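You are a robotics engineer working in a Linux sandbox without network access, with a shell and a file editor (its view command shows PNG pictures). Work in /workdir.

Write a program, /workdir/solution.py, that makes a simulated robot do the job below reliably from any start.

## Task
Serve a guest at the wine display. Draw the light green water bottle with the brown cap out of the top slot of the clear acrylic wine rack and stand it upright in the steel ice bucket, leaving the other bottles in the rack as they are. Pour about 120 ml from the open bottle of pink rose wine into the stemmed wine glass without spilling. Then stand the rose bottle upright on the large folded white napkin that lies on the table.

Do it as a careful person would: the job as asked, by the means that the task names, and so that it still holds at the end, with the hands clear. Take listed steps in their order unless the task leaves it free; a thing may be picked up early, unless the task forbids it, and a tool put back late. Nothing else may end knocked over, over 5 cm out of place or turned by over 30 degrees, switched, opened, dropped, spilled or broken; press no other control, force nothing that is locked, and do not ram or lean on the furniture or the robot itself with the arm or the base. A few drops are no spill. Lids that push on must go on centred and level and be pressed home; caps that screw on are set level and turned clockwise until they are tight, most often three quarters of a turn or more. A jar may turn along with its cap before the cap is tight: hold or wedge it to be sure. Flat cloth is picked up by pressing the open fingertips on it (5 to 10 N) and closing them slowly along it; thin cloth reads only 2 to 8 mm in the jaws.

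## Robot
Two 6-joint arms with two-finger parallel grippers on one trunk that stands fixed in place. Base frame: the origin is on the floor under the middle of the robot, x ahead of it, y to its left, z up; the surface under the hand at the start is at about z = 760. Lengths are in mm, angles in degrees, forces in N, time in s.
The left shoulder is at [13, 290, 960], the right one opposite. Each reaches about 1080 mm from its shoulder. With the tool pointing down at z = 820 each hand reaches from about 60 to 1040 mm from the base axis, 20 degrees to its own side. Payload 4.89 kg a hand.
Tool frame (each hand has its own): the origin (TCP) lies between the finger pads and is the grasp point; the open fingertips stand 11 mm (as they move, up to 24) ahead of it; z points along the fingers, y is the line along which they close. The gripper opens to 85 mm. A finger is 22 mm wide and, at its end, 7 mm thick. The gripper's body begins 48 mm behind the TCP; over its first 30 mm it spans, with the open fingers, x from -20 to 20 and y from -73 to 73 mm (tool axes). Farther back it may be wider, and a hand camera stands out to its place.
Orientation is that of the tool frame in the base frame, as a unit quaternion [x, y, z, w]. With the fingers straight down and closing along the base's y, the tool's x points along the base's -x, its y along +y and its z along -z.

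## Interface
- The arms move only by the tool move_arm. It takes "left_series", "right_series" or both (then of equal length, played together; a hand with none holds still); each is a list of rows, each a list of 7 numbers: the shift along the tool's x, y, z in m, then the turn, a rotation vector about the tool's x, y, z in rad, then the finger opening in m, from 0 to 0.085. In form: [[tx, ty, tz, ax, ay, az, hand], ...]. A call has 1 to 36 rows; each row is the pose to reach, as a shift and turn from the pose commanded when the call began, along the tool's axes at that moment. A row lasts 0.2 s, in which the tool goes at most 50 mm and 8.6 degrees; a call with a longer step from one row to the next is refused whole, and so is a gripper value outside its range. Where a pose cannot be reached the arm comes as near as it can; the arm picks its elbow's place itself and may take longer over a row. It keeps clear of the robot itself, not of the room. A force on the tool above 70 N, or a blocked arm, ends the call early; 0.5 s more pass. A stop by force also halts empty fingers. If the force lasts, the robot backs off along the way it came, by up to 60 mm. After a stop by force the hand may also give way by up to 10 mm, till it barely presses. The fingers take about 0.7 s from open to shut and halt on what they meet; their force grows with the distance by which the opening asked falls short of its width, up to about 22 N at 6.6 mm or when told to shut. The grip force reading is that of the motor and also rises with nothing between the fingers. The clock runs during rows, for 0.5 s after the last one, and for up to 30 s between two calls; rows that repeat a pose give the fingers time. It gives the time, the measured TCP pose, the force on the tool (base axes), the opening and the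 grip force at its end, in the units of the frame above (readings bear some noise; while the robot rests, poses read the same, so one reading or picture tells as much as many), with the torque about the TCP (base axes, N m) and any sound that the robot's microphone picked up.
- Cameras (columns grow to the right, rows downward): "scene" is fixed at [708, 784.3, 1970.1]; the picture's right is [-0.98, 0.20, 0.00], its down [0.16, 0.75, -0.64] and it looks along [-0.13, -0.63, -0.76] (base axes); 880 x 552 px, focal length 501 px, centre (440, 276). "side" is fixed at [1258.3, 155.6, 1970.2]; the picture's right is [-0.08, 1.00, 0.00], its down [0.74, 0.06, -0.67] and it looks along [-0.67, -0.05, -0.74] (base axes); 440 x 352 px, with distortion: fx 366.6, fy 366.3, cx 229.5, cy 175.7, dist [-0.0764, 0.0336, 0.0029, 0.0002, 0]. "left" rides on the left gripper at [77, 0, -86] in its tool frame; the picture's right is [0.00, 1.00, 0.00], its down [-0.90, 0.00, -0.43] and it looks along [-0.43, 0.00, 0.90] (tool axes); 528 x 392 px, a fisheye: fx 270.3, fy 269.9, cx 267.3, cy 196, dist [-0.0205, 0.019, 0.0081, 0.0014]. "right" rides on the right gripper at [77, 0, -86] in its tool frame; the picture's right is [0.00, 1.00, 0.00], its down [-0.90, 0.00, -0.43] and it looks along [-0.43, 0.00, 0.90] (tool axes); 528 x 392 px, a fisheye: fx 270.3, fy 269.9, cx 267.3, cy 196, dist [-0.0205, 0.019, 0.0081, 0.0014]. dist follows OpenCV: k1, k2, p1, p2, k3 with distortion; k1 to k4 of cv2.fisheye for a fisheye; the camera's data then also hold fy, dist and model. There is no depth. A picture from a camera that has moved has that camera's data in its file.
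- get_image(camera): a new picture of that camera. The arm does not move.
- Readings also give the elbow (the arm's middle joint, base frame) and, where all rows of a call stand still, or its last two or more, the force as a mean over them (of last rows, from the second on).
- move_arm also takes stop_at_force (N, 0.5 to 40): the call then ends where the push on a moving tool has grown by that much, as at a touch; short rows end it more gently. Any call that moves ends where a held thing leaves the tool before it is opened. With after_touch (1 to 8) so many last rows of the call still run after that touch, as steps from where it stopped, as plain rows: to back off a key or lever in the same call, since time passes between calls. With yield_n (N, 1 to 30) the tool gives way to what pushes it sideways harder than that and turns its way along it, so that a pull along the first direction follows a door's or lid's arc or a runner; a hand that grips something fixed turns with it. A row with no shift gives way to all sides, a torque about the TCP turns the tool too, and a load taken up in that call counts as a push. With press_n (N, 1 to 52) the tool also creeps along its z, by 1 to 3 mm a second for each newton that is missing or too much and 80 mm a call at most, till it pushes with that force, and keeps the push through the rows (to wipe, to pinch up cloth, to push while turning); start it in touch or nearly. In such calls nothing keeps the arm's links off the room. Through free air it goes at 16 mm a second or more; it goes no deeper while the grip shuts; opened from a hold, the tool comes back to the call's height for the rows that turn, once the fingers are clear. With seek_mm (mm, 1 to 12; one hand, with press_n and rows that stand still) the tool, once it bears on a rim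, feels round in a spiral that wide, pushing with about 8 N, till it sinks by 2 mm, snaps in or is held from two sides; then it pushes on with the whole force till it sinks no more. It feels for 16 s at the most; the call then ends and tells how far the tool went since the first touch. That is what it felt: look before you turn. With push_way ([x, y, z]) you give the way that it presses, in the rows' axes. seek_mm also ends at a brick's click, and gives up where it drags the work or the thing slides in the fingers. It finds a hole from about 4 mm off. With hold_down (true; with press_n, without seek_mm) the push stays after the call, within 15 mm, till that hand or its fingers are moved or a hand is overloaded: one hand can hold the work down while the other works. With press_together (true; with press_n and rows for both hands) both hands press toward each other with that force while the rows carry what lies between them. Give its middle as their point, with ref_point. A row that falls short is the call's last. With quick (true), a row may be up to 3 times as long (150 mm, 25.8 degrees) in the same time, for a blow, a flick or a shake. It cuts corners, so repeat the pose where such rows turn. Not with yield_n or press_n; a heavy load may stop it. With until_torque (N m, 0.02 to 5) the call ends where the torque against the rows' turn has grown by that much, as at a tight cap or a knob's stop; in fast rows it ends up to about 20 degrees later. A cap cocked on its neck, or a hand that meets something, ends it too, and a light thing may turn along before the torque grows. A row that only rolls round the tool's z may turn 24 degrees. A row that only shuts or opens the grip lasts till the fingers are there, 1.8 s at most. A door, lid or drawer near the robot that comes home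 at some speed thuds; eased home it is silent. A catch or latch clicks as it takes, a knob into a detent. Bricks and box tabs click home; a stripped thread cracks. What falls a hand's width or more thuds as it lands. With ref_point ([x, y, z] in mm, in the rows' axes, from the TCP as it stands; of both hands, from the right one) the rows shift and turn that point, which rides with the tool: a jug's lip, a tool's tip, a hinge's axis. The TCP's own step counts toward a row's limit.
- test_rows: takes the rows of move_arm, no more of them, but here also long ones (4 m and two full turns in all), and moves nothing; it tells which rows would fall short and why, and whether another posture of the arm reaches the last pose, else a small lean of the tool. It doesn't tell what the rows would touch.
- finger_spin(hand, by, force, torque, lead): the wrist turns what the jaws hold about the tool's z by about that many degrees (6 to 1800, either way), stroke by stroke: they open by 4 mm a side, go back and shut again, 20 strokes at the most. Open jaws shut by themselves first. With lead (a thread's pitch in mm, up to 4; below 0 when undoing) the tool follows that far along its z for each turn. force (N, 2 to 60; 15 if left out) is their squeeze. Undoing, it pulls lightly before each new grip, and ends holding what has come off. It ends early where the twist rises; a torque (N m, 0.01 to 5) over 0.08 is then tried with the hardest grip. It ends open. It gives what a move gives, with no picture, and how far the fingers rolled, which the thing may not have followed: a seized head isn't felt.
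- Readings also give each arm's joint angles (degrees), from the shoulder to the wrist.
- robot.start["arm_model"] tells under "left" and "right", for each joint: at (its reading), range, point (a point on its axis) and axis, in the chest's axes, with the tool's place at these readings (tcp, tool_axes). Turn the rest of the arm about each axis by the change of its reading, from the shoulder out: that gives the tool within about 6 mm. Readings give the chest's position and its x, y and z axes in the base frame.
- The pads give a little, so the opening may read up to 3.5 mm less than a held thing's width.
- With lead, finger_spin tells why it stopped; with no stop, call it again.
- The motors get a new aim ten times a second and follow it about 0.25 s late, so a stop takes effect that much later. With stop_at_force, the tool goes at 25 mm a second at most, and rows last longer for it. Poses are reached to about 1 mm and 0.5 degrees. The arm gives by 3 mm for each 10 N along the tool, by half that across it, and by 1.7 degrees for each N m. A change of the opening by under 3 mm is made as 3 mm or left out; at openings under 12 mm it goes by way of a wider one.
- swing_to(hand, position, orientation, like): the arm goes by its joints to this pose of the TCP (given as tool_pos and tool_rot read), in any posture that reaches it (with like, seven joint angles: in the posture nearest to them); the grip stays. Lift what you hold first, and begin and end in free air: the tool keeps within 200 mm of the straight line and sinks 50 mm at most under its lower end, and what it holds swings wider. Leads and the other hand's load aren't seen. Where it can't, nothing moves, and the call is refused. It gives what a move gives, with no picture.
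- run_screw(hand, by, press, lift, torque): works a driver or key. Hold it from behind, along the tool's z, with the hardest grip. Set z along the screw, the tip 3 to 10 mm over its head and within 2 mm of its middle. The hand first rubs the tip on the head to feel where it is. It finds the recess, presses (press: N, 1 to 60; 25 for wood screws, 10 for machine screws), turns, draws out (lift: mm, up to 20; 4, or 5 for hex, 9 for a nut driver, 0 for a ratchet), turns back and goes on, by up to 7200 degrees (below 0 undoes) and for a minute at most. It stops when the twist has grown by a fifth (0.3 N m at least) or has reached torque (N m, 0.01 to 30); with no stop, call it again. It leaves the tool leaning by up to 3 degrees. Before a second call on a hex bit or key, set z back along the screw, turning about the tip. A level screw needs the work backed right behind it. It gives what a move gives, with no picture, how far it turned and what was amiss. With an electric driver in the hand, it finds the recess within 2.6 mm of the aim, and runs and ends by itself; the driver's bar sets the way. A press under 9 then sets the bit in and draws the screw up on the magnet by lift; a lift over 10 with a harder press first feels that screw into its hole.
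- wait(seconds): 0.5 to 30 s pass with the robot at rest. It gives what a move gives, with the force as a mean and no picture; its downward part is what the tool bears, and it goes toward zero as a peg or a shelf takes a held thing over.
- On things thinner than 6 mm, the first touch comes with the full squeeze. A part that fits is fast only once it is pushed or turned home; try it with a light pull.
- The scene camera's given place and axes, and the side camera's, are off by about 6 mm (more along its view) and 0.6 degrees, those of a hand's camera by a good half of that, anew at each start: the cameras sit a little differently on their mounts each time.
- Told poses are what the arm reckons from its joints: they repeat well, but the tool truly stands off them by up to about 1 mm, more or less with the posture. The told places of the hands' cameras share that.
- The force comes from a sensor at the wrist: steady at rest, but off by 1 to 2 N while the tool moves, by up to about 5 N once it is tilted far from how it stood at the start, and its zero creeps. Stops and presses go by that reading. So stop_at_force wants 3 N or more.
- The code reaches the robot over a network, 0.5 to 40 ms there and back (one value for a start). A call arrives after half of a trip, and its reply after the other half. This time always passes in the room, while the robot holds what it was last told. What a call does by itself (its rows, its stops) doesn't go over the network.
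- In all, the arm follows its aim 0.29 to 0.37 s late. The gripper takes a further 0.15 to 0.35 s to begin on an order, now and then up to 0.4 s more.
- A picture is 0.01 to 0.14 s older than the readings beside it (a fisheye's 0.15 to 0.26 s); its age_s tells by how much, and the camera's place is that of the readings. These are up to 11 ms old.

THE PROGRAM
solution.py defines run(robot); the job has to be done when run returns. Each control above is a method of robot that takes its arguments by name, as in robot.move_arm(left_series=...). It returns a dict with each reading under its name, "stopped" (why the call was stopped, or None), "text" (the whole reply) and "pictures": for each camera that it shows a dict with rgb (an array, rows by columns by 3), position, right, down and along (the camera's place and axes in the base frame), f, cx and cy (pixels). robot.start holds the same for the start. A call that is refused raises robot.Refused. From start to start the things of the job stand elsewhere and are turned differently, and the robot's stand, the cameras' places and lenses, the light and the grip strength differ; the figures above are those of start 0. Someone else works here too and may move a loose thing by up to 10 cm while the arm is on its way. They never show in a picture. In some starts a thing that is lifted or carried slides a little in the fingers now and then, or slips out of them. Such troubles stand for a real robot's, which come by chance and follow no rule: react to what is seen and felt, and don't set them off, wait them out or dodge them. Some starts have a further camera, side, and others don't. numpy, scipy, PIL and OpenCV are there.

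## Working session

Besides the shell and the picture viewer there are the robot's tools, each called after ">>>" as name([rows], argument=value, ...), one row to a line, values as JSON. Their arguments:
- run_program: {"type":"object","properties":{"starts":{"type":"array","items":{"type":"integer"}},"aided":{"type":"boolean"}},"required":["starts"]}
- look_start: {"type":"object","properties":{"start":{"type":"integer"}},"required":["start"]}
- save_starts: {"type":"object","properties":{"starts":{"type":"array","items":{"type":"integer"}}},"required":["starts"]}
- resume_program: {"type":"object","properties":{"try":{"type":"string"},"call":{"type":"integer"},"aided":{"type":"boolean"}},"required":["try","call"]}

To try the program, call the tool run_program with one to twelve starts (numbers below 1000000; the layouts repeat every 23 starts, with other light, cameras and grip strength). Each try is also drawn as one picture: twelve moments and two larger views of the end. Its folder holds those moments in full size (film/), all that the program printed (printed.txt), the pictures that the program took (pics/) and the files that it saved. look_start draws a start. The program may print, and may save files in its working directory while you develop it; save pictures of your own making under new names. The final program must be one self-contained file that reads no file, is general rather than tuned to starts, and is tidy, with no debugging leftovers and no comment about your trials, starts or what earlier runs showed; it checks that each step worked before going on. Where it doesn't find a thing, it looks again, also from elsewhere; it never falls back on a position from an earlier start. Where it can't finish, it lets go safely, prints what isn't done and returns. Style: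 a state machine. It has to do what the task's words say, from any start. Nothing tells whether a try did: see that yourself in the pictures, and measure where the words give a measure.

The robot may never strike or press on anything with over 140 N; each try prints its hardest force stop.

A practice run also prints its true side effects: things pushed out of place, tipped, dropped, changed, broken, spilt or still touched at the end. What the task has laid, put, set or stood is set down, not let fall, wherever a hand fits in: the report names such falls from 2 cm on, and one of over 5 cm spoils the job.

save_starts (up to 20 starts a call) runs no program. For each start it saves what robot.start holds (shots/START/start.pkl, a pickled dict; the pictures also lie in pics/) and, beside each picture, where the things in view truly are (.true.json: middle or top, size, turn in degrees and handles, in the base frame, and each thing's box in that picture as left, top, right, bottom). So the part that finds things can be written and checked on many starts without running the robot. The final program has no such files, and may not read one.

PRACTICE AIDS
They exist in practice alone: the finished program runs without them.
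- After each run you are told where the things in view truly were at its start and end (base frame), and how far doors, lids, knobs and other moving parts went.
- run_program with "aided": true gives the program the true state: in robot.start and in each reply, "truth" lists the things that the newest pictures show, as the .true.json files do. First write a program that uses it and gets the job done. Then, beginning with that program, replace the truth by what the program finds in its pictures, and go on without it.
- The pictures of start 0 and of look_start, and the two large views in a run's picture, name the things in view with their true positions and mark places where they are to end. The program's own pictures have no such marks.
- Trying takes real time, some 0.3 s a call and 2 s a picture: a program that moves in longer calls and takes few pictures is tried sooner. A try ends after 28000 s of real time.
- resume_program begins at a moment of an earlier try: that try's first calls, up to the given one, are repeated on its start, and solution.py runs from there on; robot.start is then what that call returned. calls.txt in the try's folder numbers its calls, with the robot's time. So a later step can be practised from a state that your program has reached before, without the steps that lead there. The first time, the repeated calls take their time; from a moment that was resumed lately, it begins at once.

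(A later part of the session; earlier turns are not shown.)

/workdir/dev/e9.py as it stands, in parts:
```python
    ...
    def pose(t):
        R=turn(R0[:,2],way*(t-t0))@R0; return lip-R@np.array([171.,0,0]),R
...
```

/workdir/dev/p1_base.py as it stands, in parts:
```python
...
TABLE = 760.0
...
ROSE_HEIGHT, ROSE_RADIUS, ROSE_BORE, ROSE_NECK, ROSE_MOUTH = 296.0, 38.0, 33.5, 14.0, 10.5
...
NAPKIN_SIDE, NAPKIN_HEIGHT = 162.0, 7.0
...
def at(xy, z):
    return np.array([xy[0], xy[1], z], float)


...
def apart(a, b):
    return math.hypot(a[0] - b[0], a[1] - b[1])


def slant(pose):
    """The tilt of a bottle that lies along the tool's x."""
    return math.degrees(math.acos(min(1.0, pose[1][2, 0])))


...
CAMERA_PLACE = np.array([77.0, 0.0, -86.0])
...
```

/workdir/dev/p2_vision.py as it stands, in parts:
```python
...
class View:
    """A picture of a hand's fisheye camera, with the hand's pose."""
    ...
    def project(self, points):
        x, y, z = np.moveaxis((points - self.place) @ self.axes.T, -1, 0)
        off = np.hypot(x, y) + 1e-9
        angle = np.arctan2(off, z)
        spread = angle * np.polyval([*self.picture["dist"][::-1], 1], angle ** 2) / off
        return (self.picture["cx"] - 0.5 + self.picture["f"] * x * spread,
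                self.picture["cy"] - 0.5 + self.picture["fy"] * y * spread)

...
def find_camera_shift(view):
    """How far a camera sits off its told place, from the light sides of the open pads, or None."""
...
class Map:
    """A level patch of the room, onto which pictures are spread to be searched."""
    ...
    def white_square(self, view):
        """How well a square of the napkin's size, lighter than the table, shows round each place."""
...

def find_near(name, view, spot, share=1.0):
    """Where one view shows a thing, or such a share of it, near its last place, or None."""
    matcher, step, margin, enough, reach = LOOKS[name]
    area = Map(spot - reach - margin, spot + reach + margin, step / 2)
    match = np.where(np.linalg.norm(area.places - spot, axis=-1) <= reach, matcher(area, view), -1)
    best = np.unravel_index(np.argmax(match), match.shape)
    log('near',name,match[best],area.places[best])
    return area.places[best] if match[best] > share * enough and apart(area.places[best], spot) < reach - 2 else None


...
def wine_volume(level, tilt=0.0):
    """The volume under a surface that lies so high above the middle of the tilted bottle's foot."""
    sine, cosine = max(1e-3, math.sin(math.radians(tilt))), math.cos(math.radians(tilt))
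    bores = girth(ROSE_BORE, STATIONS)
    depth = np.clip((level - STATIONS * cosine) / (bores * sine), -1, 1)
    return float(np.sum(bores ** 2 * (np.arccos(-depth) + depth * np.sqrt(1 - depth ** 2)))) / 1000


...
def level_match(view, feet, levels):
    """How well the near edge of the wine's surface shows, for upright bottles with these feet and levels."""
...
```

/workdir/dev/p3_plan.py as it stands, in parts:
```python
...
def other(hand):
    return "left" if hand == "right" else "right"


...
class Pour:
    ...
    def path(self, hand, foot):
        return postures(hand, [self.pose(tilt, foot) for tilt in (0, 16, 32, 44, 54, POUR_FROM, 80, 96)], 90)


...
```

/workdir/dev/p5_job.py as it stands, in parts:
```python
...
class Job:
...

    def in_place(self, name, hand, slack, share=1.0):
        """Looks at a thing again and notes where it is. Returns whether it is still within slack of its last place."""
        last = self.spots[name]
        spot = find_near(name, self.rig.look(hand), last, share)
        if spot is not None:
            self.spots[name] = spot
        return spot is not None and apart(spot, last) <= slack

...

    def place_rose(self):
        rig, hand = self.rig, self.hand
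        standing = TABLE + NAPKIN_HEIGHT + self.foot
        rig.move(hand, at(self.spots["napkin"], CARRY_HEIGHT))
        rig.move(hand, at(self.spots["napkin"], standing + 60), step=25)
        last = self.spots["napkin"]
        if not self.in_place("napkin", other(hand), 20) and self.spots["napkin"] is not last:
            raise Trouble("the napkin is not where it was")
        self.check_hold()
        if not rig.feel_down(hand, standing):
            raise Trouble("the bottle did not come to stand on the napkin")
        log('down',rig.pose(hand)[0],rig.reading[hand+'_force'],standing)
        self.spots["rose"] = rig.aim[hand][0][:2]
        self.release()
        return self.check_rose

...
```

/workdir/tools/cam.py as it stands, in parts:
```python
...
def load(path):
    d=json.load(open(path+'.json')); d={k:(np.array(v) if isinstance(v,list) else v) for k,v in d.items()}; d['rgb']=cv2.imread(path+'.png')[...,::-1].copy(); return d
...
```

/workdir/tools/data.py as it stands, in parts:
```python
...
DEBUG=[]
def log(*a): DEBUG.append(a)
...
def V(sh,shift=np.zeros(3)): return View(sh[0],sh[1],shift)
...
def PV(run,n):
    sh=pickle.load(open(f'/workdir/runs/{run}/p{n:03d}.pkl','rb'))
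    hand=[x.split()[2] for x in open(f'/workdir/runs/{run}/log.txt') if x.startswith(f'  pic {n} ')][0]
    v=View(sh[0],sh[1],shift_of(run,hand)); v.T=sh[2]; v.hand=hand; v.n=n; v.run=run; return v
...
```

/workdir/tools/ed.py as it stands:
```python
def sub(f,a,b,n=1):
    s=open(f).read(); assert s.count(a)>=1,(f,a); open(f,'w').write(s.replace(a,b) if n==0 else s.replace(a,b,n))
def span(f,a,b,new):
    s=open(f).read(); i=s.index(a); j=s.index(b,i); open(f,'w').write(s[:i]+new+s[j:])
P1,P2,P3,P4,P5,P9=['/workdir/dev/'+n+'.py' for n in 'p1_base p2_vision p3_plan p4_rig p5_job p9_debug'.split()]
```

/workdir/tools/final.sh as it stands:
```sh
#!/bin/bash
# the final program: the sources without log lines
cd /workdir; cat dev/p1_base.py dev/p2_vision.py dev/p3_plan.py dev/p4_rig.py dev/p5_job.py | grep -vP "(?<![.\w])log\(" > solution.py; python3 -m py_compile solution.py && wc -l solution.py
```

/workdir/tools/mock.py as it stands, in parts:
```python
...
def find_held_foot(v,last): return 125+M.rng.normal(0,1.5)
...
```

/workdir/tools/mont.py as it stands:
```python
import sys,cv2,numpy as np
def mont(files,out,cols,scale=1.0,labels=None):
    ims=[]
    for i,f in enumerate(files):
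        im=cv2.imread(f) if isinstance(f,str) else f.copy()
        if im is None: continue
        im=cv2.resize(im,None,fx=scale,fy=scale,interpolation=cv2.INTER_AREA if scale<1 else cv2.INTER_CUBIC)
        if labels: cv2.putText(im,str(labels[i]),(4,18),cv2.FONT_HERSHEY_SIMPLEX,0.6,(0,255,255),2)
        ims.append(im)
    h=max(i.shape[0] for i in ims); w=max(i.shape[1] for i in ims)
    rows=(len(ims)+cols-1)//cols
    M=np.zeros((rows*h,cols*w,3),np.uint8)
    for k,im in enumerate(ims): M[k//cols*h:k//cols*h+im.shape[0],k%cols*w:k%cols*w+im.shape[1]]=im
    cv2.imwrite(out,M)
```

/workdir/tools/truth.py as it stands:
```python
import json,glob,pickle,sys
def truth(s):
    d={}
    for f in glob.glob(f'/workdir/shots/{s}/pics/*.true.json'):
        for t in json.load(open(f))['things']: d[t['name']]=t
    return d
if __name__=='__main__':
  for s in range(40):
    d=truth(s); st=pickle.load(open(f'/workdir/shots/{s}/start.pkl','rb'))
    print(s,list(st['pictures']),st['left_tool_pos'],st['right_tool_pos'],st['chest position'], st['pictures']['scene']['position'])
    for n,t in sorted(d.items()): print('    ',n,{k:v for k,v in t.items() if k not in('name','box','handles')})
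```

>>> run_program(starts=[5014,5015,5016,5017,5018,5019,5020,5021,5022,5023,5024,5025], aided=false)

```text
start 5014: the program ran to its end; ended at 250 s after 148 calls; force stops 0; side effects: none; picture: runs/024_start5014/film.png
truly, at the start (base frame, mm): mineral water bottle middle [846.0, -3.0, 1203.0], turned 90.0 degrees; wine bucket top [404.0, 431.0, 764.0], turned 124.0 degrees; rose wine bottle middle [287.0, 174.0, 908.0], turned -5.0 degrees; wine glass middle [527.0, -45.0, 862.0], turned 146.0 degrees; folded napkin middle [340.0, -276.0, 763.0], turned 82.0 degrees; screw cap middle [712.0, -3.0, 1202.0], turned 90.0 degrees
truly, at the end (base frame, mm): mineral water bottle middle [398.0, 434.0, 904.0], turned 138.0 degrees; rose wine bottle middle [337.0, -273.0, 915.0], turned 1.0 degrees; wine glass middle [527.0, -45.0, 862.0], turned 146.0 degrees; folded napkin middle [340.0, -276.0, 763.0], turned 82.0 degrees
truly, parts that move: ice bucket handle turns from 93 (shut) to -93 (open) degrees: 93 at the start, 93 to 93 on the way, 93 at the end
The guest is served.

start 5015: the program ran to its end; ended at 378 s after 205 calls; force stops 0; side effects: none; picture: runs/024_start5015/film.png
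truly, at the start (base frame, mm): mineral water bottle middle [846.0, 47.0, 1203.0], turned 90.0 degrees; wine bucket top [504.0, 252.0, 764.0], turned -84.0 degrees; rose wine bottle middle [418.0, 19.0, 908.0], turned 107.0 degrees; wine glass middle [574.0, 58.0, 862.0], turned -25.0 degrees; folded napkin middle [372.0, -360.0, 763.0], turned 155.0 degrees
truly, at the end (base frame, mm): mineral water bottle middle [507.0, 249.0, 904.0], turned 135.0 degrees; rose wine bottle middle [374.0, -358.0, 915.0], turned 130.0 degrees; wine glass middle [574.0, 58.0, 862.0], turned -25.0 degrees; folded napkin middle [372.0, -360.0, 763.0], turned 155.0 degrees
truly, parts that move: ice bucket handle turns from 93 (shut) to -93 (open) degrees: 93 at the start, 93 to 93 on the way, 93 at the end
lift_rose: the rose bottle has slipped in the jaws
lift_rose: the rose bottle has slipped in the jaws
The guest is served.

start 5016: the program ran to its end; ended at 225 s after 133 calls; force stops 0; side effects: none; picture: runs/024_start5016/film.png
truly, at the start (base frame, mm): mineral water bottle middle [796.0, -3.0, 1203.0], turned 90.0 degrees; wine bucket top [433.0, 176.0, 764.0], turned 81.0 degrees; rose wine bottle middle [227.0, 72.0, 908.0], turned 90.0 degrees; wine glass middle [512.0, -57.0, 862.0], turned -25.0 degrees; folded napkin middle [322.0, -143.0, 763.0], turned -28.0 degrees; screw cap middle [662.0, -3.0, 1202.0], turned 90.0 degrees
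truly, at the end (base frame, mm): mineral water bottle middle [436.0, 175.0, 904.0], turned 134.0 degrees; wine bucket top [433.0, 176.0, 764.0], turned 81.0 degrees; rose wine bottle middle [318.0, -143.0, 915.0], turned 110.0 degrees; wine glass middle [512.0, -57.0, 862.0], turned -25.0 degrees; folded napkin middle [322.0, -143.0, 763.0], turned -28.0 degrees
truly, parts that move: ice bucket handle turns from 93 (shut) to -93 (open) degrees: 93 at the start, 93 to 93 on the way, 93 at the end
The guest is served.

start 5017: the program ran to its end; ended at 226 s after 137 calls; force stops 0; side effects: none; picture: runs/024_start5017/film.png
truly, at the start (base frame, mm): mineral water bottle middle [846.0, -3.0, 1203.0], turned 90.0 degrees; wine bucket top [475.0, 161.0, 764.0], turned -79.0 degrees; rose wine bottle middle [308.0, -38.0, 908.0], turned 171.0 degrees; wine glass middle [517.0, -18.0, 862.0], turned -122.0 degrees; folded napkin middle [382.0, -295.0, 763.0], turned -65.0 degrees; screw cap middle [712.0, -3.0, 1202.0], turned 90.0 degrees
truly, at the end (base frame, mm): mineral water bottle middle [472.0, 169.0, 904.0], turned 135.0 degrees; rose wine bottle middle [375.0, -290.0, 915.0], turned 146.0 degrees; wine glass middle [517.0, -18.0, 862.0], turned -122.0 degrees; folded napkin middle [382.0, -295.0, 763.0], turned -65.0 degrees
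truly, parts that move: ice bucket handle turns from 93 (shut) to -93 (open) degrees: 93 at the start, 93 to 93 on the way, 93 at the end
The guest is served.

start 5018: the program ran to its end; ended at 242 s after 143 calls; force stops 0; side effects: none; picture: runs/024_start5018/film.png
truly, at the start (base frame, mm): mineral water bottle middle [846.0, -53.0, 1203.0], turned 90.0 degrees; wine bucket top [430.0, 239.0, 764.0], turned 25.0 degrees; rose wine bottle middle [483.0, 42.0, 908.0], turned 54.0 degrees; wine glass middle [624.0, -104.0, 862.0], turned 153.0 degrees; folded napkin middle [355.0, -189.0, 763.0], turned -155.0 degrees; screw cap middle [712.0, -53.0, 1202.0], turned 90.0 degrees; foil capsule middle [719.0, -129.0, 979.0], turned 90.0 degrees; foil capsule middle [734.0, -53.0, 1051.0], turned 90.0 degrees; screw cap middle [703.0, 24.0, 1127.0], turned 90.0 degrees; cocktail napkin middle [901.0, -131.0, 1321.0], its own corners [[848.0, -81.0, 1319.0], [847.0, -83.0, 1320.0], [848.0, -84.0, 1320.0], [850.0, -82.0, 1321.0]], 26% lying open; marble board middle [901.0, -73.0, 1312.0], turned -88.0 degrees
truly, at the end (base frame, mm): mineral water bottle middle [434.0, 239.0, 904.0], turned 134.0 degrees; rose wine bottle middle [350.0, -186.0, 915.0], turned 73.0 degrees; wine glass middle [624.0, -104.0, 862.0], turned 153.0 degrees; folded napkin middle [355.0, -189.0, 763.0], turned -155.0 degrees
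truly, parts that move: ice bucket handle turns from 93 (shut) to -93 (open) degrees: 93 at the start, 93 to 93 on the way, 93 at the end
The guest is served.

start 5019: the program ran to its end; ended at 237 s after 144 calls; force stops 0; side effects: none; picture: runs/024_start5019/film.png
truly, at the start (base frame, mm): mineral water bottle middle [846.0, -103.0, 1203.0], turned 90.0 degrees; wine bucket top [327.0, 293.0, 764.0], turned -28.0 degrees; rose wine bottle middle [361.0, -121.0, 908.0], turned -111.0 degrees; wine glass middle [658.0, 8.0, 862.0], turned -177.0 degrees; folded napkin middle [371.0, -325.0, 763.0], turned -16.0 degrees
truly, at the end (base frame, mm): mineral water bottle middle [321.0, 288.0, 904.0], turned 131.0 degrees; rose wine bottle middle [369.0, -319.0, 915.0], turned -176.0 degrees; wine glass middle [658.0, 8.0, 862.0], turned -177.0 degrees; folded napkin middle [371.0, -325.0, 763.0], turned -16.0 degrees; screw cap middle [321.0, 288.0, 1038.0], turned 131.0 degrees
truly, parts that move: ice bucket handle turns from 93 (shut) to -93 (open) degrees: 93 at the start, 93 to 93 on the way, 93 at the end
The guest is served.

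start 5020: the program ran to its end; ended at 334 s after 181 calls; force stops 0; side effects: none; picture: runs/024_start5020/film.png
truly, at the start (base frame, mm): mineral water bottle middle [896.0, -53.0, 1203.0], turned 90.0 degrees; wine bucket top [426.0, 37.0, 764.0], turned 169.0 degrees; rose wine bottle middle [606.0, 3.0, 908.0], turned 33.0 degrees; wine glass middle [601.0, -134.0, 862.0], turned 2.0 degrees; folded napkin middle [387.0, -232.0, 763.0], turned 30.0 degrees; bottle opener middle [850.0, 275.0, 1247.0], turned -15.0 degrees; ice bucket handle middle [438.0, 95.0, 927.0], turned to 93.0 degrees (shut 93.0, open -93.0); screw cap middle [753.0, 23.0, 1127.0], turned 90.0 degrees; wooden block sign middle [830.0, 480.0, 1265.0], turned -86.0 degrees; bottle stopper middle [830.0, 435.0, 1073.0], turned -80.0 degrees; bottle stopper middle [835.0, 315.0, 1009.0], turned -102.0 degrees; screw cap middle [762.0, -53.0, 1202.0], turned 90.0 degrees
truly, at the end (base frame, mm): mineral water bottle middle [426.0, 39.0, 904.0], turned 132.0 degrees; rose wine bottle middle [381.0, -231.0, 915.0], turned 128.0 degrees; wine glass middle [601.0, -134.0, 862.0], turned 2.0 degrees; folded napkin middle [387.0, -232.0, 763.0], turned 30.0 degrees
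truly, parts that move: ice bucket handle turns from 93 (shut) to -93 (open) degrees: 93 at the start, 93 to 93 on the way, 93 at the end; middle table drawer slides from 0 (shut) to 330 (open) mm: 0 at the start, 0 to 0 on the way, 0 at the end; right table drawer slides from 0 (shut) to 330 (open) mm: 0 at the start, 0 to 0 on the way, 0 at the end
place_rose: the napkin is not where it was
carry_to_napkin: the other hand has no place from which to see the napkin
The guest is served.

start 5021: the program ran to its end; ended at 237 s after 136 calls; force stops 0; side effects: none; picture: runs/024_start5021/film.png
truly, at the start (base frame, mm): mineral water bottle middle [846.0, -53.0, 1203.0], turned 90.0 degrees; wine bucket top [358.0, 285.0, 764.0], turned 90.0 degrees; rose wine bottle middle [280.0, -21.0, 908.0], turned 29.0 degrees; wine glass middle [576.0, -31.0, 862.0], turned -164.0 degrees; folded napkin middle [366.0, -261.0, 763.0], turned 47.0 degrees
truly, at the end (base frame, mm): mineral water bottle middle [362.0, 279.0, 904.0], turned 133.0 degrees; wine bucket top [358.0, 285.0, 764.0], turned 90.0 degrees; rose wine bottle middle [359.0, -261.0, 915.0], turned 44.0 degrees; wine glass middle [576.0, -31.0, 862.0], turned -164.0 degrees; folded napkin middle [366.0, -261.0, 763.0], turned 47.0 degrees; screw cap middle [362.0, 279.0, 1038.0], turned 133.0 degrees
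truly, parts that move: ice bucket handle turns from 93 (shut) to -93 (open) degrees: 93 at the start, 93 to 93 on the way, 93 at the end
The guest is served.

start 5022: the program ran to its end; ended at 239 s after 138 calls; force stops 0; side effects: none; picture: runs/024_start5022/film.png
truly, at the start (base frame, mm): mineral water bottle middle [846.0, -3.0, 1203.0], turned 90.0 degrees; wine bucket top [441.0, 357.0, 764.0], turned -101.0 degrees; rose wine bottle middle [298.0, 65.0, 908.0], turned -168.0 degrees; wine glass middle [620.0, 8.0, 862.0], turned -6.0 degrees; folded napkin middle [341.0, -408.0, 763.0], turned 138.0 degrees
truly, at the end (base frame, mm): mineral water bottle middle [438.0, 356.0, 904.0], turned 132.0 degrees; rose wine bottle middle [343.0, -404.0, 915.0], turned 146.0 degrees; wine glass middle [620.0, 8.0, 862.0], turned -6.0 degrees; folded napkin middle [341.0, -408.0, 763.0], turned 138.0 degrees
truly, parts that move: ice bucket handle turns from 93 (shut) to -93 (open) degrees: 93 at the start, 93 to 93 on the way, 93 at the end
The guest is served.

start 5023: the program ran to its end; ended at 237 s after 143 calls; force stops 0; side effects: none; picture: runs/024_start5023/film.png
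truly, at the start (base frame, mm): mineral water bottle middle [846.0, -3.0, 1203.0], turned 90.0 degrees; wine bucket top [424.0, 317.0, 764.0], turned -54.0 degrees; rose wine bottle middle [562.0, -21.0, 908.0], turned 105.0 degrees; wine glass middle [517.0, 94.0, 862.0], turned 95.0 degrees; folded napkin middle [321.0, -219.0, 763.0], turned 48.0 degrees; screw cap middle [712.0, -3.0, 1202.0], turned 90.0 degrees; foil capsule middle [719.0, -79.0, 979.0], turned 90.0 degrees; foil capsule middle [734.0, -3.0, 1051.0], turned 90.0 degrees; screw cap middle [703.0, 74.0, 1127.0], turned 90.0 degrees; cocktail napkin middle [901.0, -81.0, 1321.0], its own corners [[848.0, -31.0, 1319.0], [847.0, -33.0, 1320.0], [848.0, -34.0, 1320.0], [850.0, -32.0, 1321.0]], 26% lying open
truly, at the end (base frame, mm): mineral water bottle middle [428.0, 310.0, 904.0], turned 133.0 degrees; rose wine bottle middle [315.0, -219.0, 915.0], turned 140.0 degrees; wine glass middle [517.0, 94.0, 862.0], turned 95.0 degrees; folded napkin middle [321.0, -219.0, 763.0], turned 48.0 degrees; screw cap middle [428.0, 310.0, 1038.0], turned 133.0 degrees
truly, parts that move: ice bucket handle turns from 93 (shut) to -93 (open) degrees: 93 at the start, 93 to 93 on the way, 93 at the end; middle table drawer slides from 0 (shut) to 330 (open) mm: 0 at the start, 0 to 0 on the way, 0 at the end; right table drawer slides from 0 (shut) to 330 (open) mm: 0 at the start, 0 to 0 on the way, 0 at the end
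The guest is served.

start 5024: the program ran to its end; ended at 231 s after 138 calls; force stops 0; side effects: none; picture: runs/024_start5024/film.png
truly, at the start (base frame, mm): mineral water bottle middle [896.0, -53.0, 1203.0], turned 90.0 degrees; wine bucket top [505.0, 172.0, 764.0], turned 20.0 degrees; rose wine bottle middle [417.0, -21.0, 908.0], turned -54.0 degrees; wine glass middle [596.0, -3.0, 862.0], turned -23.0 degrees; folded napkin middle [390.0, -416.0, 763.0], turned 59.0 degrees; bottle opener middle [850.0, 275.0, 1247.0], turned -15.0 degrees; ice bucket handle middle [525.0, 116.0, 927.0], turned to 93.0 degrees (shut 93.0, open -93.0); screw cap middle [753.0, 24.0, 1127.0], turned 90.0 degrees; wooden block sign middle [830.0, 480.0, 1265.0], turned -86.0 degrees; bottle stopper middle [830.0, 435.0, 1073.0], turned -80.0 degrees; bottle stopper middle [835.0, 315.0, 1009.0], turned -102.0 degrees; ice bucket middle [505.0, 172.0, 855.0], turned 20.0 degrees; screw cap middle [762.0, -53.0, 1202.0], turned 90.0 degrees
truly, at the end (base frame, mm): mineral water bottle middle [499.0, 169.0, 904.0], turned 138.0 degrees; rose wine bottle middle [383.0, -410.0, 915.0], turned -61.0 degrees; wine glass middle [596.0, -3.0, 862.0], turned -23.0 degrees; folded napkin middle [390.0, -416.0, 763.0], turned 59.0 degrees
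truly, parts that move: ice bucket handle turns from 93 (shut) to -93 (open) degrees: 93 at the start, 93 to 93 on the way, 93 at the end
The guest is served.

start 5025: the program ran to its end; ended at 239 s after 142 calls; force stops 0; side effects: none; picture: runs/024_start5025/film.png
truly, at the start (base frame, mm): mineral water bottle middle [846.0, -203.0, 1203.0], turned 90.0 degrees; wine bucket top [328.0, 260.0, 764.0], turned 77.0 degrees; rose wine bottle middle [312.0, -128.0, 908.0], turned -62.0 degrees; wine glass middle [648.0, -174.0, 862.0], turned -7.0 degrees; folded napkin middle [388.0, -470.0, 763.0], turned -62.0 degrees; wooden block sign middle [780.0, 330.0, 1265.0], turned -86.0 degrees; bottle stopper middle [780.0, 285.0, 1073.0], turned -80.0 degrees; bottle opener middle [800.0, 125.0, 1247.0], turned -15.0 degrees; ice bucket handle middle [385.0, 245.0, 927.0], turned to 93.0 degrees (shut 93.0, open -93.0); bottle stopper middle [785.0, 165.0, 1009.0], turned -102.0 degrees; stemless wine glass middle [790.0, 520.0, 1289.0], turned -80.0 degrees; whisky bottle middle [780.0, 285.0, 943.0], turned -80.0 degrees; ice bucket middle [328.0, 260.0, 855.0], turned 77.0 degrees
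truly, at the end (base frame, mm): mineral water bottle middle [326.0, 258.0, 904.0], turned 135.0 degrees; rose wine bottle middle [389.0, -463.0, 915.0], turned -107.0 degrees; wine glass middle [648.0, -174.0, 862.0], turned -7.0 degrees; folded napkin middle [388.0, -470.0, 763.0], turned -62.0 degrees; screw cap middle [326.0, 258.0, 1038.0], turned 135.0 degrees
truly, parts that move: ice bucket handle turns from 93 (shut) to -93 (open) degrees: 93 at the start, 93 to 93 on the way, 93 at the end
The guest is served.
```

View /workdir/runs/024_start5020/film.png

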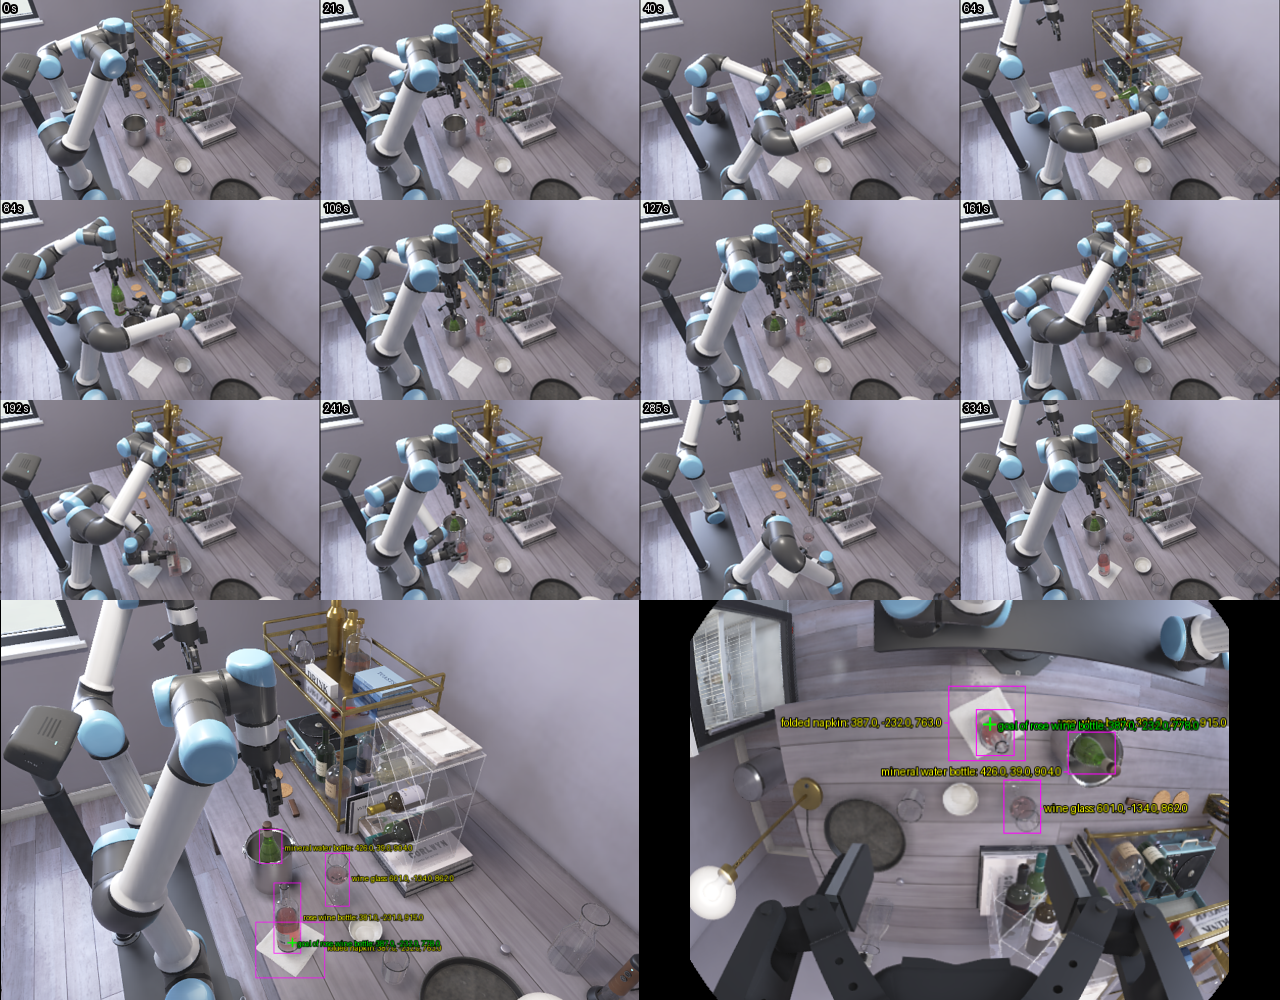

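```bash
cd /workdir/runs/024_start5020; ls . film | tr '\n' ' '; echo; ls pics | wc -l; ls pics | grep -v json | tr '\n' ' ' | cut -c1-1500; echo; f=$(ls pics/*.json | tail -1); cat $f | cut -c1-700; grep get_image calls.txt | tr '\n' ';' | cut -c1-1400
```

```text
.: calls.txt film film.png pics printed.txt solution.py  film: 00_0s.png 01_21s.png 02_40s.png 03_64s.png 04_84s.png 05_106s.png 06_127s.png 07_161s.png 08_192s.png 09_241s.png 10_285s.png 11_334s.png 
84
000_left.png 000_right.png 000_scene.png 000_side.png 003_left.png 004_right.png 018_left.png 020_left.png 022_left.png 053_left.png 055_left.png 066_left.png 069_left.png 078_left.png 083_left.png 084_right.png 091_left.png 096_left.png 099_left.png 103_left.png 111_right.png 112_left.png 116_left.png 117_right.png 121_left.png 123_left.png 133_left.png 135_right.png 142_right.png 143_left.png 146_right.png 174_left.png 175_right.png 180_right.png 184_right.png 187_right.png 190_right.png 197_left.png 198_right.png 201_left.png 209_right.png 211_left.png 

{"position": [164.3, -42.7, 1051.2], "right": [0.1884, 0.8873, -0.421], "down": [0.6814, 0.1907, 0.7067], "along": [0.7073, -0.42, -0.5686], "f": 270.3, "cx": 267.3, "cy": 196.0, "fy": 269.9, "dist": [-0.0205, 0.019, 0.0081, 0.0014], "model": "fisheye", "age_s": 0.206}
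3 3.0 s get_image;4 3.2 s get_image;15 22.4 s get_image;17 24.3 s get_image;19 25.7 s get_image;42 73.7 s get_image;44 74.7 s get_image;53 88.0 s get_image;55 89.8 s get_image;62 109.4 s get_image;66 113.9 s get_image;67 114.1 s get_image;73 125.8 s get_image;76 137.3 s get_image;79 141.7 s get_image;82 151.4 s get_image;89 160.8 s get_image;90 160.8 s get_image;94 167.5 s get_image;95 167.6 s get_image;98 171.0 s get_image;100 173.0 s get_image;108 193.7 s get_image;110 195.9 s get_image;116 206.9 s get_image;117 207.3 s get_image;120 211.2 s get_image;144 265.9 s get_image;145 266.0 s get_image;149 273.8 s get_image;152 285.2 s get_image;155 289.6 s get_image;158 299.3 s get_image;164 306.9 s get_image;165 307.3 s get_image;168 311.3 s get_image;175 325.0 s get_image;177 326.5 s get_image;
```

```bash
cd /workdir; cat >> tools/data.py <<'E'
import json,os
def FV(run,name):
    """A view from a saved picture of a run of the final program."""
    j=json.load(open(f'/workdir/runs/{run}/pics/{name}.json')); j['rgb']=cv2.imread(f'/workdir/runs/{run}/pics/{name}.png')[...,::-1].copy()
    C=np.array([j['right'],j['down'],j['along']]); R=C.T@np.array([[0,1,0],[-0.9016,0,-0.4325],[-0.4325,0,0.9016]])
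    U,_,W=np.linalg.svd(R); R=U@W
    return j,(np.array(j['position'])-R@CAMERA_PLACE,R)
def names(run): return [os.path.basename(f)[:-4] for f in sorted(glob.glob(f'/workdir/runs/{run}/pics/*.png')) if not os.path.basename(f).startswith('000')]
E
python3 - <<'E'
exec(open('/workdir/tools/data.py').read())
run='024_start5020'; sh=find_camera_shift(View(*FV(run,'084_right'),np.zeros(3))); print(sh)
spot=np.array([387.,-232]); ims=[]
for n in ('142_right','146_right'):
    v=View(*FV(run,n),sh); s=find_near('napkin',v,spot); print(n,s,DEBUG[-1],v.place); im=v.picture['rgb'][...,::-1].copy()
    for p,c in ((spot,(0,255,0)),(DEBUG[-1][-1],(0,0,255))): cv2.circle(im,tuple(int(x) for x in v.project(at(p,767))),3,c,-1)
    ims.append(im)
mont(ims,'/workdir/v/a.png',2,1.4,['142','146'])
E
```

```text
[ 4.1  2.3 -5.1]
142_right [ 388. -240.] ('near', 'napkin', np.float32(0.7344864), array([ 388., -240.])) [ 343.4 -460.5  998.3]
146_right [ 335.5 -271.5] ('near', 'napkin', np.float32(0.60675466), array([ 335.5, -271.5])) [ 343.4 -460.2  998.5]
```

View /workdir/v/a.png

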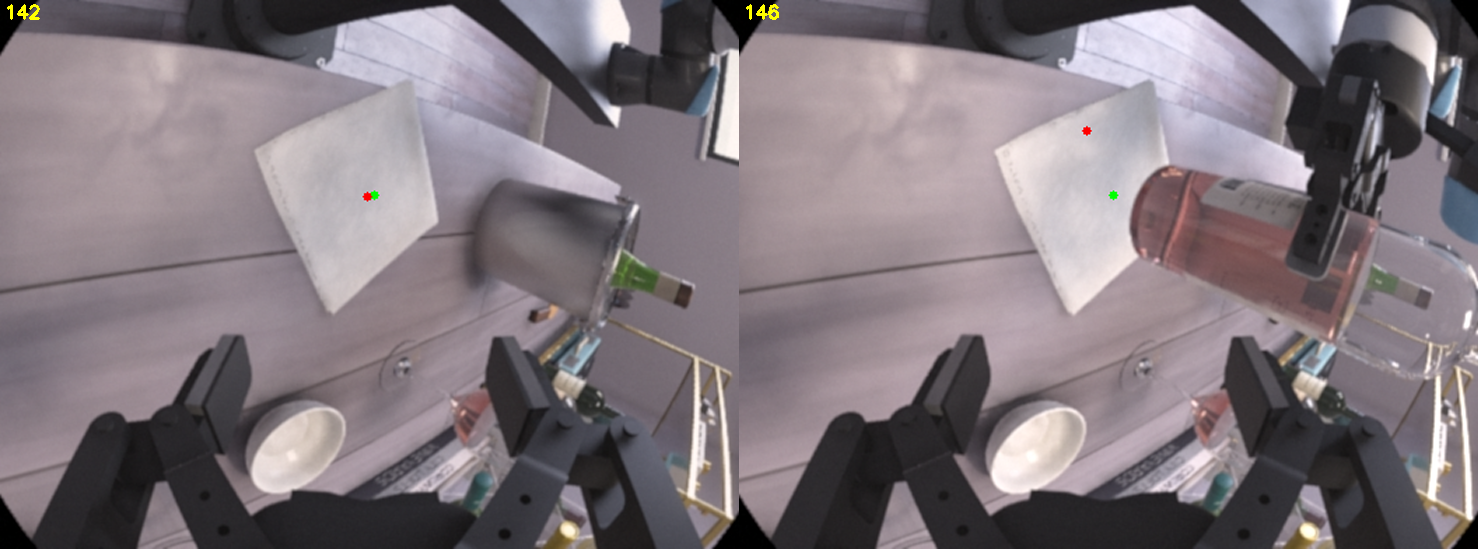

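```bash
cd /workdir; cat > /tmp/nap.py <<'E'
exec(open('/workdir/tools/data.py').read())
import copy
S=[]
for run in ['016_start6','018_start6','021_start6','016_start12','016_start63','017_start141','017_start165','017_start360','017_start312','017_start189','017_start286','021_start0','021_start3','021_start11','021_start14','021_start16','017_start238','017_start384']:
    L=open(f'/workdir/runs/{run}/log.txt').read().split('\n')
    for i,l in enumerate(L):
        if l.startswith('near napkin'):
            n=[int(x.split()[1]) for x in L[:i] if x.startswith('  pic')][-1]; st=[x.split()[1] for x in L[:i] if x.startswith('STATE')][-1]
            v=PV(run,n); S.append((run[4:]+' '+st[:7],v,np.array(v.T['folded napkin'][:2])))
sh=np.array([4.1,2.3,-5.1])
for n in ('142_right','146_right'): S.append(('5020 '+n,View(*FV('024_start5020',n),sh),np.array([387.,-232])))
K=(0,1.5,3); R=[]
for name,v,spot in S:
    area=Map(spot-245,spot+245,3.0); d=np.linalg.norm(area.places-spot,axis=-1); row=[]
    for k in K:
        w=copy.copy(v); w.light=v.light-k*v.red; m=area.white_square(w); row+=[m[d<14].max(),m[(d>30)&(d<120)].max()]
    R.append(row)
    if row[0]-row[1]<0.27 or row[4]-row[5]<0.27: print(name,' '.join('%.2f'%x for x in row))
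R=np.array(R); print(len(R))
for i,k in enumerate(K): print(k,'true min/med %.2f %.2f'%(R[:,2*i].min(),np.median(R[:,2*i])),'false max/med %.2f %.2f'%(R[:,2*i+1].max(),np.median(R[:,2*i+1])),'gap min %.2f'%(R[:,2*i]-R[:,2*i+1]).min())
E
timeout 550 python3 /tmp/nap.py
```

```text
start6 carry_t 0.72 0.44 0.72 0.47 0.74 0.50
start6 place_r 0.41 0.49 0.48 0.52 0.56 0.55
start6 check_r 0.51 0.48 0.45 0.56 0.44 0.60
start6 carry_t 0.73 0.48 0.79 0.50 0.83 0.51
start6 place_r 0.44 0.50 0.50 0.52 0.55 0.54
start6 check_r 0.56 0.47 0.52 0.55 0.49 0.59
start12 place_r 0.85 0.59 0.86 0.60 0.82 0.61
start12 check_r 0.79 0.63 0.79 0.58 0.79 0.58
start63 place_r 0.81 0.53 0.80 0.54 0.80 0.55
start141 place_r 0.77 0.52 0.79 0.55 0.81 0.58
start165 place_r 0.78 0.56 0.79 0.56 0.81 0.57
start165 check_r 0.72 0.53 0.73 0.54 0.72 0.55
start360 place_r 0.73 0.51 0.71 0.50 0.70 0.50
start360 check_r 0.79 0.49 0.76 0.49 0.75 0.50
start312 place_r 0.87 0.52 0.87 0.55 0.85 0.60
start189 check_r 0.83 0.54 0.83 0.59 0.83 0.63
start0 place_r 0.83 0.60 0.82 0.58 0.80 0.57
start0 check_r 0.73 0.64 0.73 0.61 0.73 0.60
start3 place_r 0.77 0.52 0.77 0.51 0.79 0.52
start14 place_r 0.92 0.66 0.89 0.61 0.86 0.57
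start14 check_r 0.83 0.57 0.86 0.58 0.88 0.58
start16 place_r 0.83 0.63 0.81 0.64 0.80 0.64
start16 check_r 0.86 0.59 0.82 0.61 0.78 0.63
start238 check_r 0.82 0.50 0.81 0.53 0.81 0.56
start384 place_r 0.75 0.61 0.76 0.62 0.81 0.61
start384 check_r 0.79 0.59 0.76 0.58 0.75 0.59
5020 142_right 0.71 0.45 0.73 0.46 0.75 0.47
5020 146_right 0.44 0.54 0.46 0.57 0.49 0.59
65
0 true min/med 0.41 0.85 false max/med 0.68 0.52 gap min -0.11
1.5 true min/med 0.45 0.86 false max/med 0.69 0.54 gap min -0.11
3 true min/med 0.44 0.85 false max/med 0.70 0.55 gap min -0.16
```

```bash
cd /workdir; python3 - <<'E'
exec(open('tools/ed.py').read())
sub(P2,'''def find_near(name, view, spot, share=1.0):
    """Where one view shows a thing, or such a share of it, near its last place, or None."""''','''def find_near(name, view, spot, strictness=1.0):
    """Where one view shows a thing near its last place, or None. Strictness scales the least match that counts."""''')
sub(P2,'''    return area.places[best] if match[best] > share * enough and apart(area.places[best], spot) < reach - 2 else None
''','''    found = match[best] > strictness * enough and apart(area.places[best], spot) < reach - 2
    return area.places[best] if found else None
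''')
sub(P5,'def in_place(self, name, hand, slack, share=1.0):','def in_place(self, name, hand, slack, strictness=1.0):')
sub(P5,'last, share)','last, strictness)')
sub(P5,'''    def place_rose(self):
''','''    def napkin_moved(self):
        """Whether the napkin clearly shows elsewhere; the bottle may hide a part of it."""
        last = self.spots["napkin"]
        self.in_place("napkin", other(self.hand), 20, 1.25)
        return apart(self.spots["napkin"], last) > 20

    def place_rose(self):
''')
sub(P5,'''        last = self.spots["napkin"]
        if not self.in_place("napkin", other(hand), 20) and self.spots["napkin"] is not last:
''','''        if self.napkin_moved():
''')
sub(P5,'''        self.in_place("napkin", other(hand), 20)
        if not standing or apart(self.spots["rose"], self.spots["napkin"]) > NAPKIN_SIDE / 2 - ROSE_RADIUS:
''','''        off = apart(self.spots["rose"], self.spots["napkin"])
        if not standing or self.napkin_moved() or off > NAPKIN_SIDE / 2 - ROSE_RADIUS:
''')
E
tools/final.sh; timeout 100 python3 tools/mock.py 0 6
cat > tools/amount.py <<'E'
"""The poured amount of tries of the final program, from the wine's level in the upright bottle before and after."""
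exec(open('/workdir/tools/data.py').read())
SCALE=121.6/110.5     # true ml of the spill runs against the level-difference readings of the same pour
def level(v,foot,lo,hi):
    L=np.arange(lo,hi,0.25); m=ndimage.gaussian_filter1d(level_match(v,foot[None],L),1.5); return L[np.argmax(m)],m.max()
out=[]
for d in sorted(glob.glob(f'/workdir/runs/{sys.argv[1]}_start*')):
    run=os.path.basename(d); N=names(run); F={n:FV(run,n) for n in N}
    tilted=[n for n in N if abs(F[n][1][1][2,2])<0.1 and slant(F[n][1])>60]
    if not tilted: print(run,'no pour'); continue
    hand=tilted[-1][4:]; H=[n for n in N if n.endswith(hand)]
    sh=[find_camera_shift(View(*F[n],np.zeros(3))) for n in H if abs(F[n][1][0][2]-1420)<4][0]
    up=[n for n in H if slant(F[n][1])<4]; V=lambda n: View(*F[n],sh)
    g=[n for n in up if abs(F[n][1][0][2]-885)<4 and n<tilted[0]][-2:]; foot=at(F[g[1]][1][0],TABLE)
    b=[level(V(n),foot,120,218) for n in g]; l0=np.mean([x for x,m in b if m>0.3])
    n=[n for n in up if abs(F[n][1][0][2]-1225)<6 and n>tilted[-1]][0]; v=V(n); f=find_held_foot(v,130) or 125
    l1,m=level(v,v.pose[0]-f*v.pose[1][:,0],l0-75,l0-5)
    ml=(wine_volume(l0)-wine_volume(l1))*SCALE; out.append(ml)
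    print(run[4:],hand,'level %.1f -> %.1f (match %.2f, foot %.1f)'%(l0,l1,m,f),'%.0f ml'%ml,open(d+'/printed.txt').read().strip().split('\n')[:-1] if os.path.exists(d+'/printed.txt') else '')
print('mean %.0f sd %.0f'%(np.mean(out),np.std(out)))
E
timeout 500 python3 tools/amount.py 024
```

```text
1367 solution.py
0 ok 108 right (1, 'take_body', 'right') t 231 calls 117 pics 31 cpu 2  [] 
6 ok 110 left (1, 'take_body', 'right') t 220 calls 112 pics 31 cpu 2  [] 
start5014 right level 180.6 -> 146.9 (match 0.54, foot 133.0) 132 ml []
start5015 right level 193.6 -> 156.1 (match 0.49, foot 134.0) 143 ml ['lift_rose: the rose bottle has slipped in the jaws', 'lift_rose: the rose bottle has slipped in the jaws']
start5016 right level 166.2 -> 137.8 (match 0.49, foot 124.5) 113 ml []
start5017 right level 157.8 -> 127.8 (match 0.70, foot 125.0) 116 ml []
start5018 right level 186.2 -> 157.0 (match 0.77, foot 124.5) 114 ml []
start5019 right level 153.2 -> 140.8 (match 0.09, foot 141.0) 50 ml []
start5020 left level 174.8 -> 148.2 (match 0.23, foot 125.5) 101 ml ['place_rose: the napkin is not where it was', 'carry_to_napkin: the other hand has no place from which to see the napkin']
start5021 right level 174.2 -> 141.8 (match 0.60, foot 122.5) 128 ml []
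start5022 right level 181.8 -> 149.2 (match 0.71, foot 124.5) 124 ml []
start5023 right level 191.6 -> 154.6 (match 0.79, foot 124.0) 143 ml []
start5024 right level 153.0 -> 142.2 (match 0.14, foot 140.5) 41 ml []
start5025 right level 175.9 -> 139.9 (match 0.47, foot 146.5) 140 ml []
mean 112 sd 32
```

```bash
cd /workdir; cat > /tmp/gl.py <<'E'
exec(open('/workdir/tools/data.py').read())
G={5019:(658,8),5024:(596,-3),5023:(517,94),5016:(512,-57)}; ims=[]; lab=[]
for s,g in G.items():
    run=f'024_start{s}'; N=names(run); F={n:FV(run,n) for n in N}
    tilted=[n for n in N if abs(F[n][1][1][2,2])<0.1 and slant(F[n][1])>60]; after=[n for n in N if n>tilted[-1]]
    for k,n in enumerate(after):
        v=View(*F[n],np.zeros(3)); im=v.picture['rgb'][...,::-1]
        if k==0:
            c,r=[int(x) for x in v.project(at(g,890))]; im=cv2.resize(np.pad(im,((60,60),(80,80),(0,0)))[r+11:r+109,c+14:c+146],(528,392),interpolation=cv2.INTER_CUBIC)
        if k in(0,2,len(after)-1): ims.append(im.copy()); lab.append(f'{s} {n}')
mont(ims,'/workdir/v/a.png',3,0.9,lab)
E
python3 /tmp/gl.py
```

```text
(no output)
```

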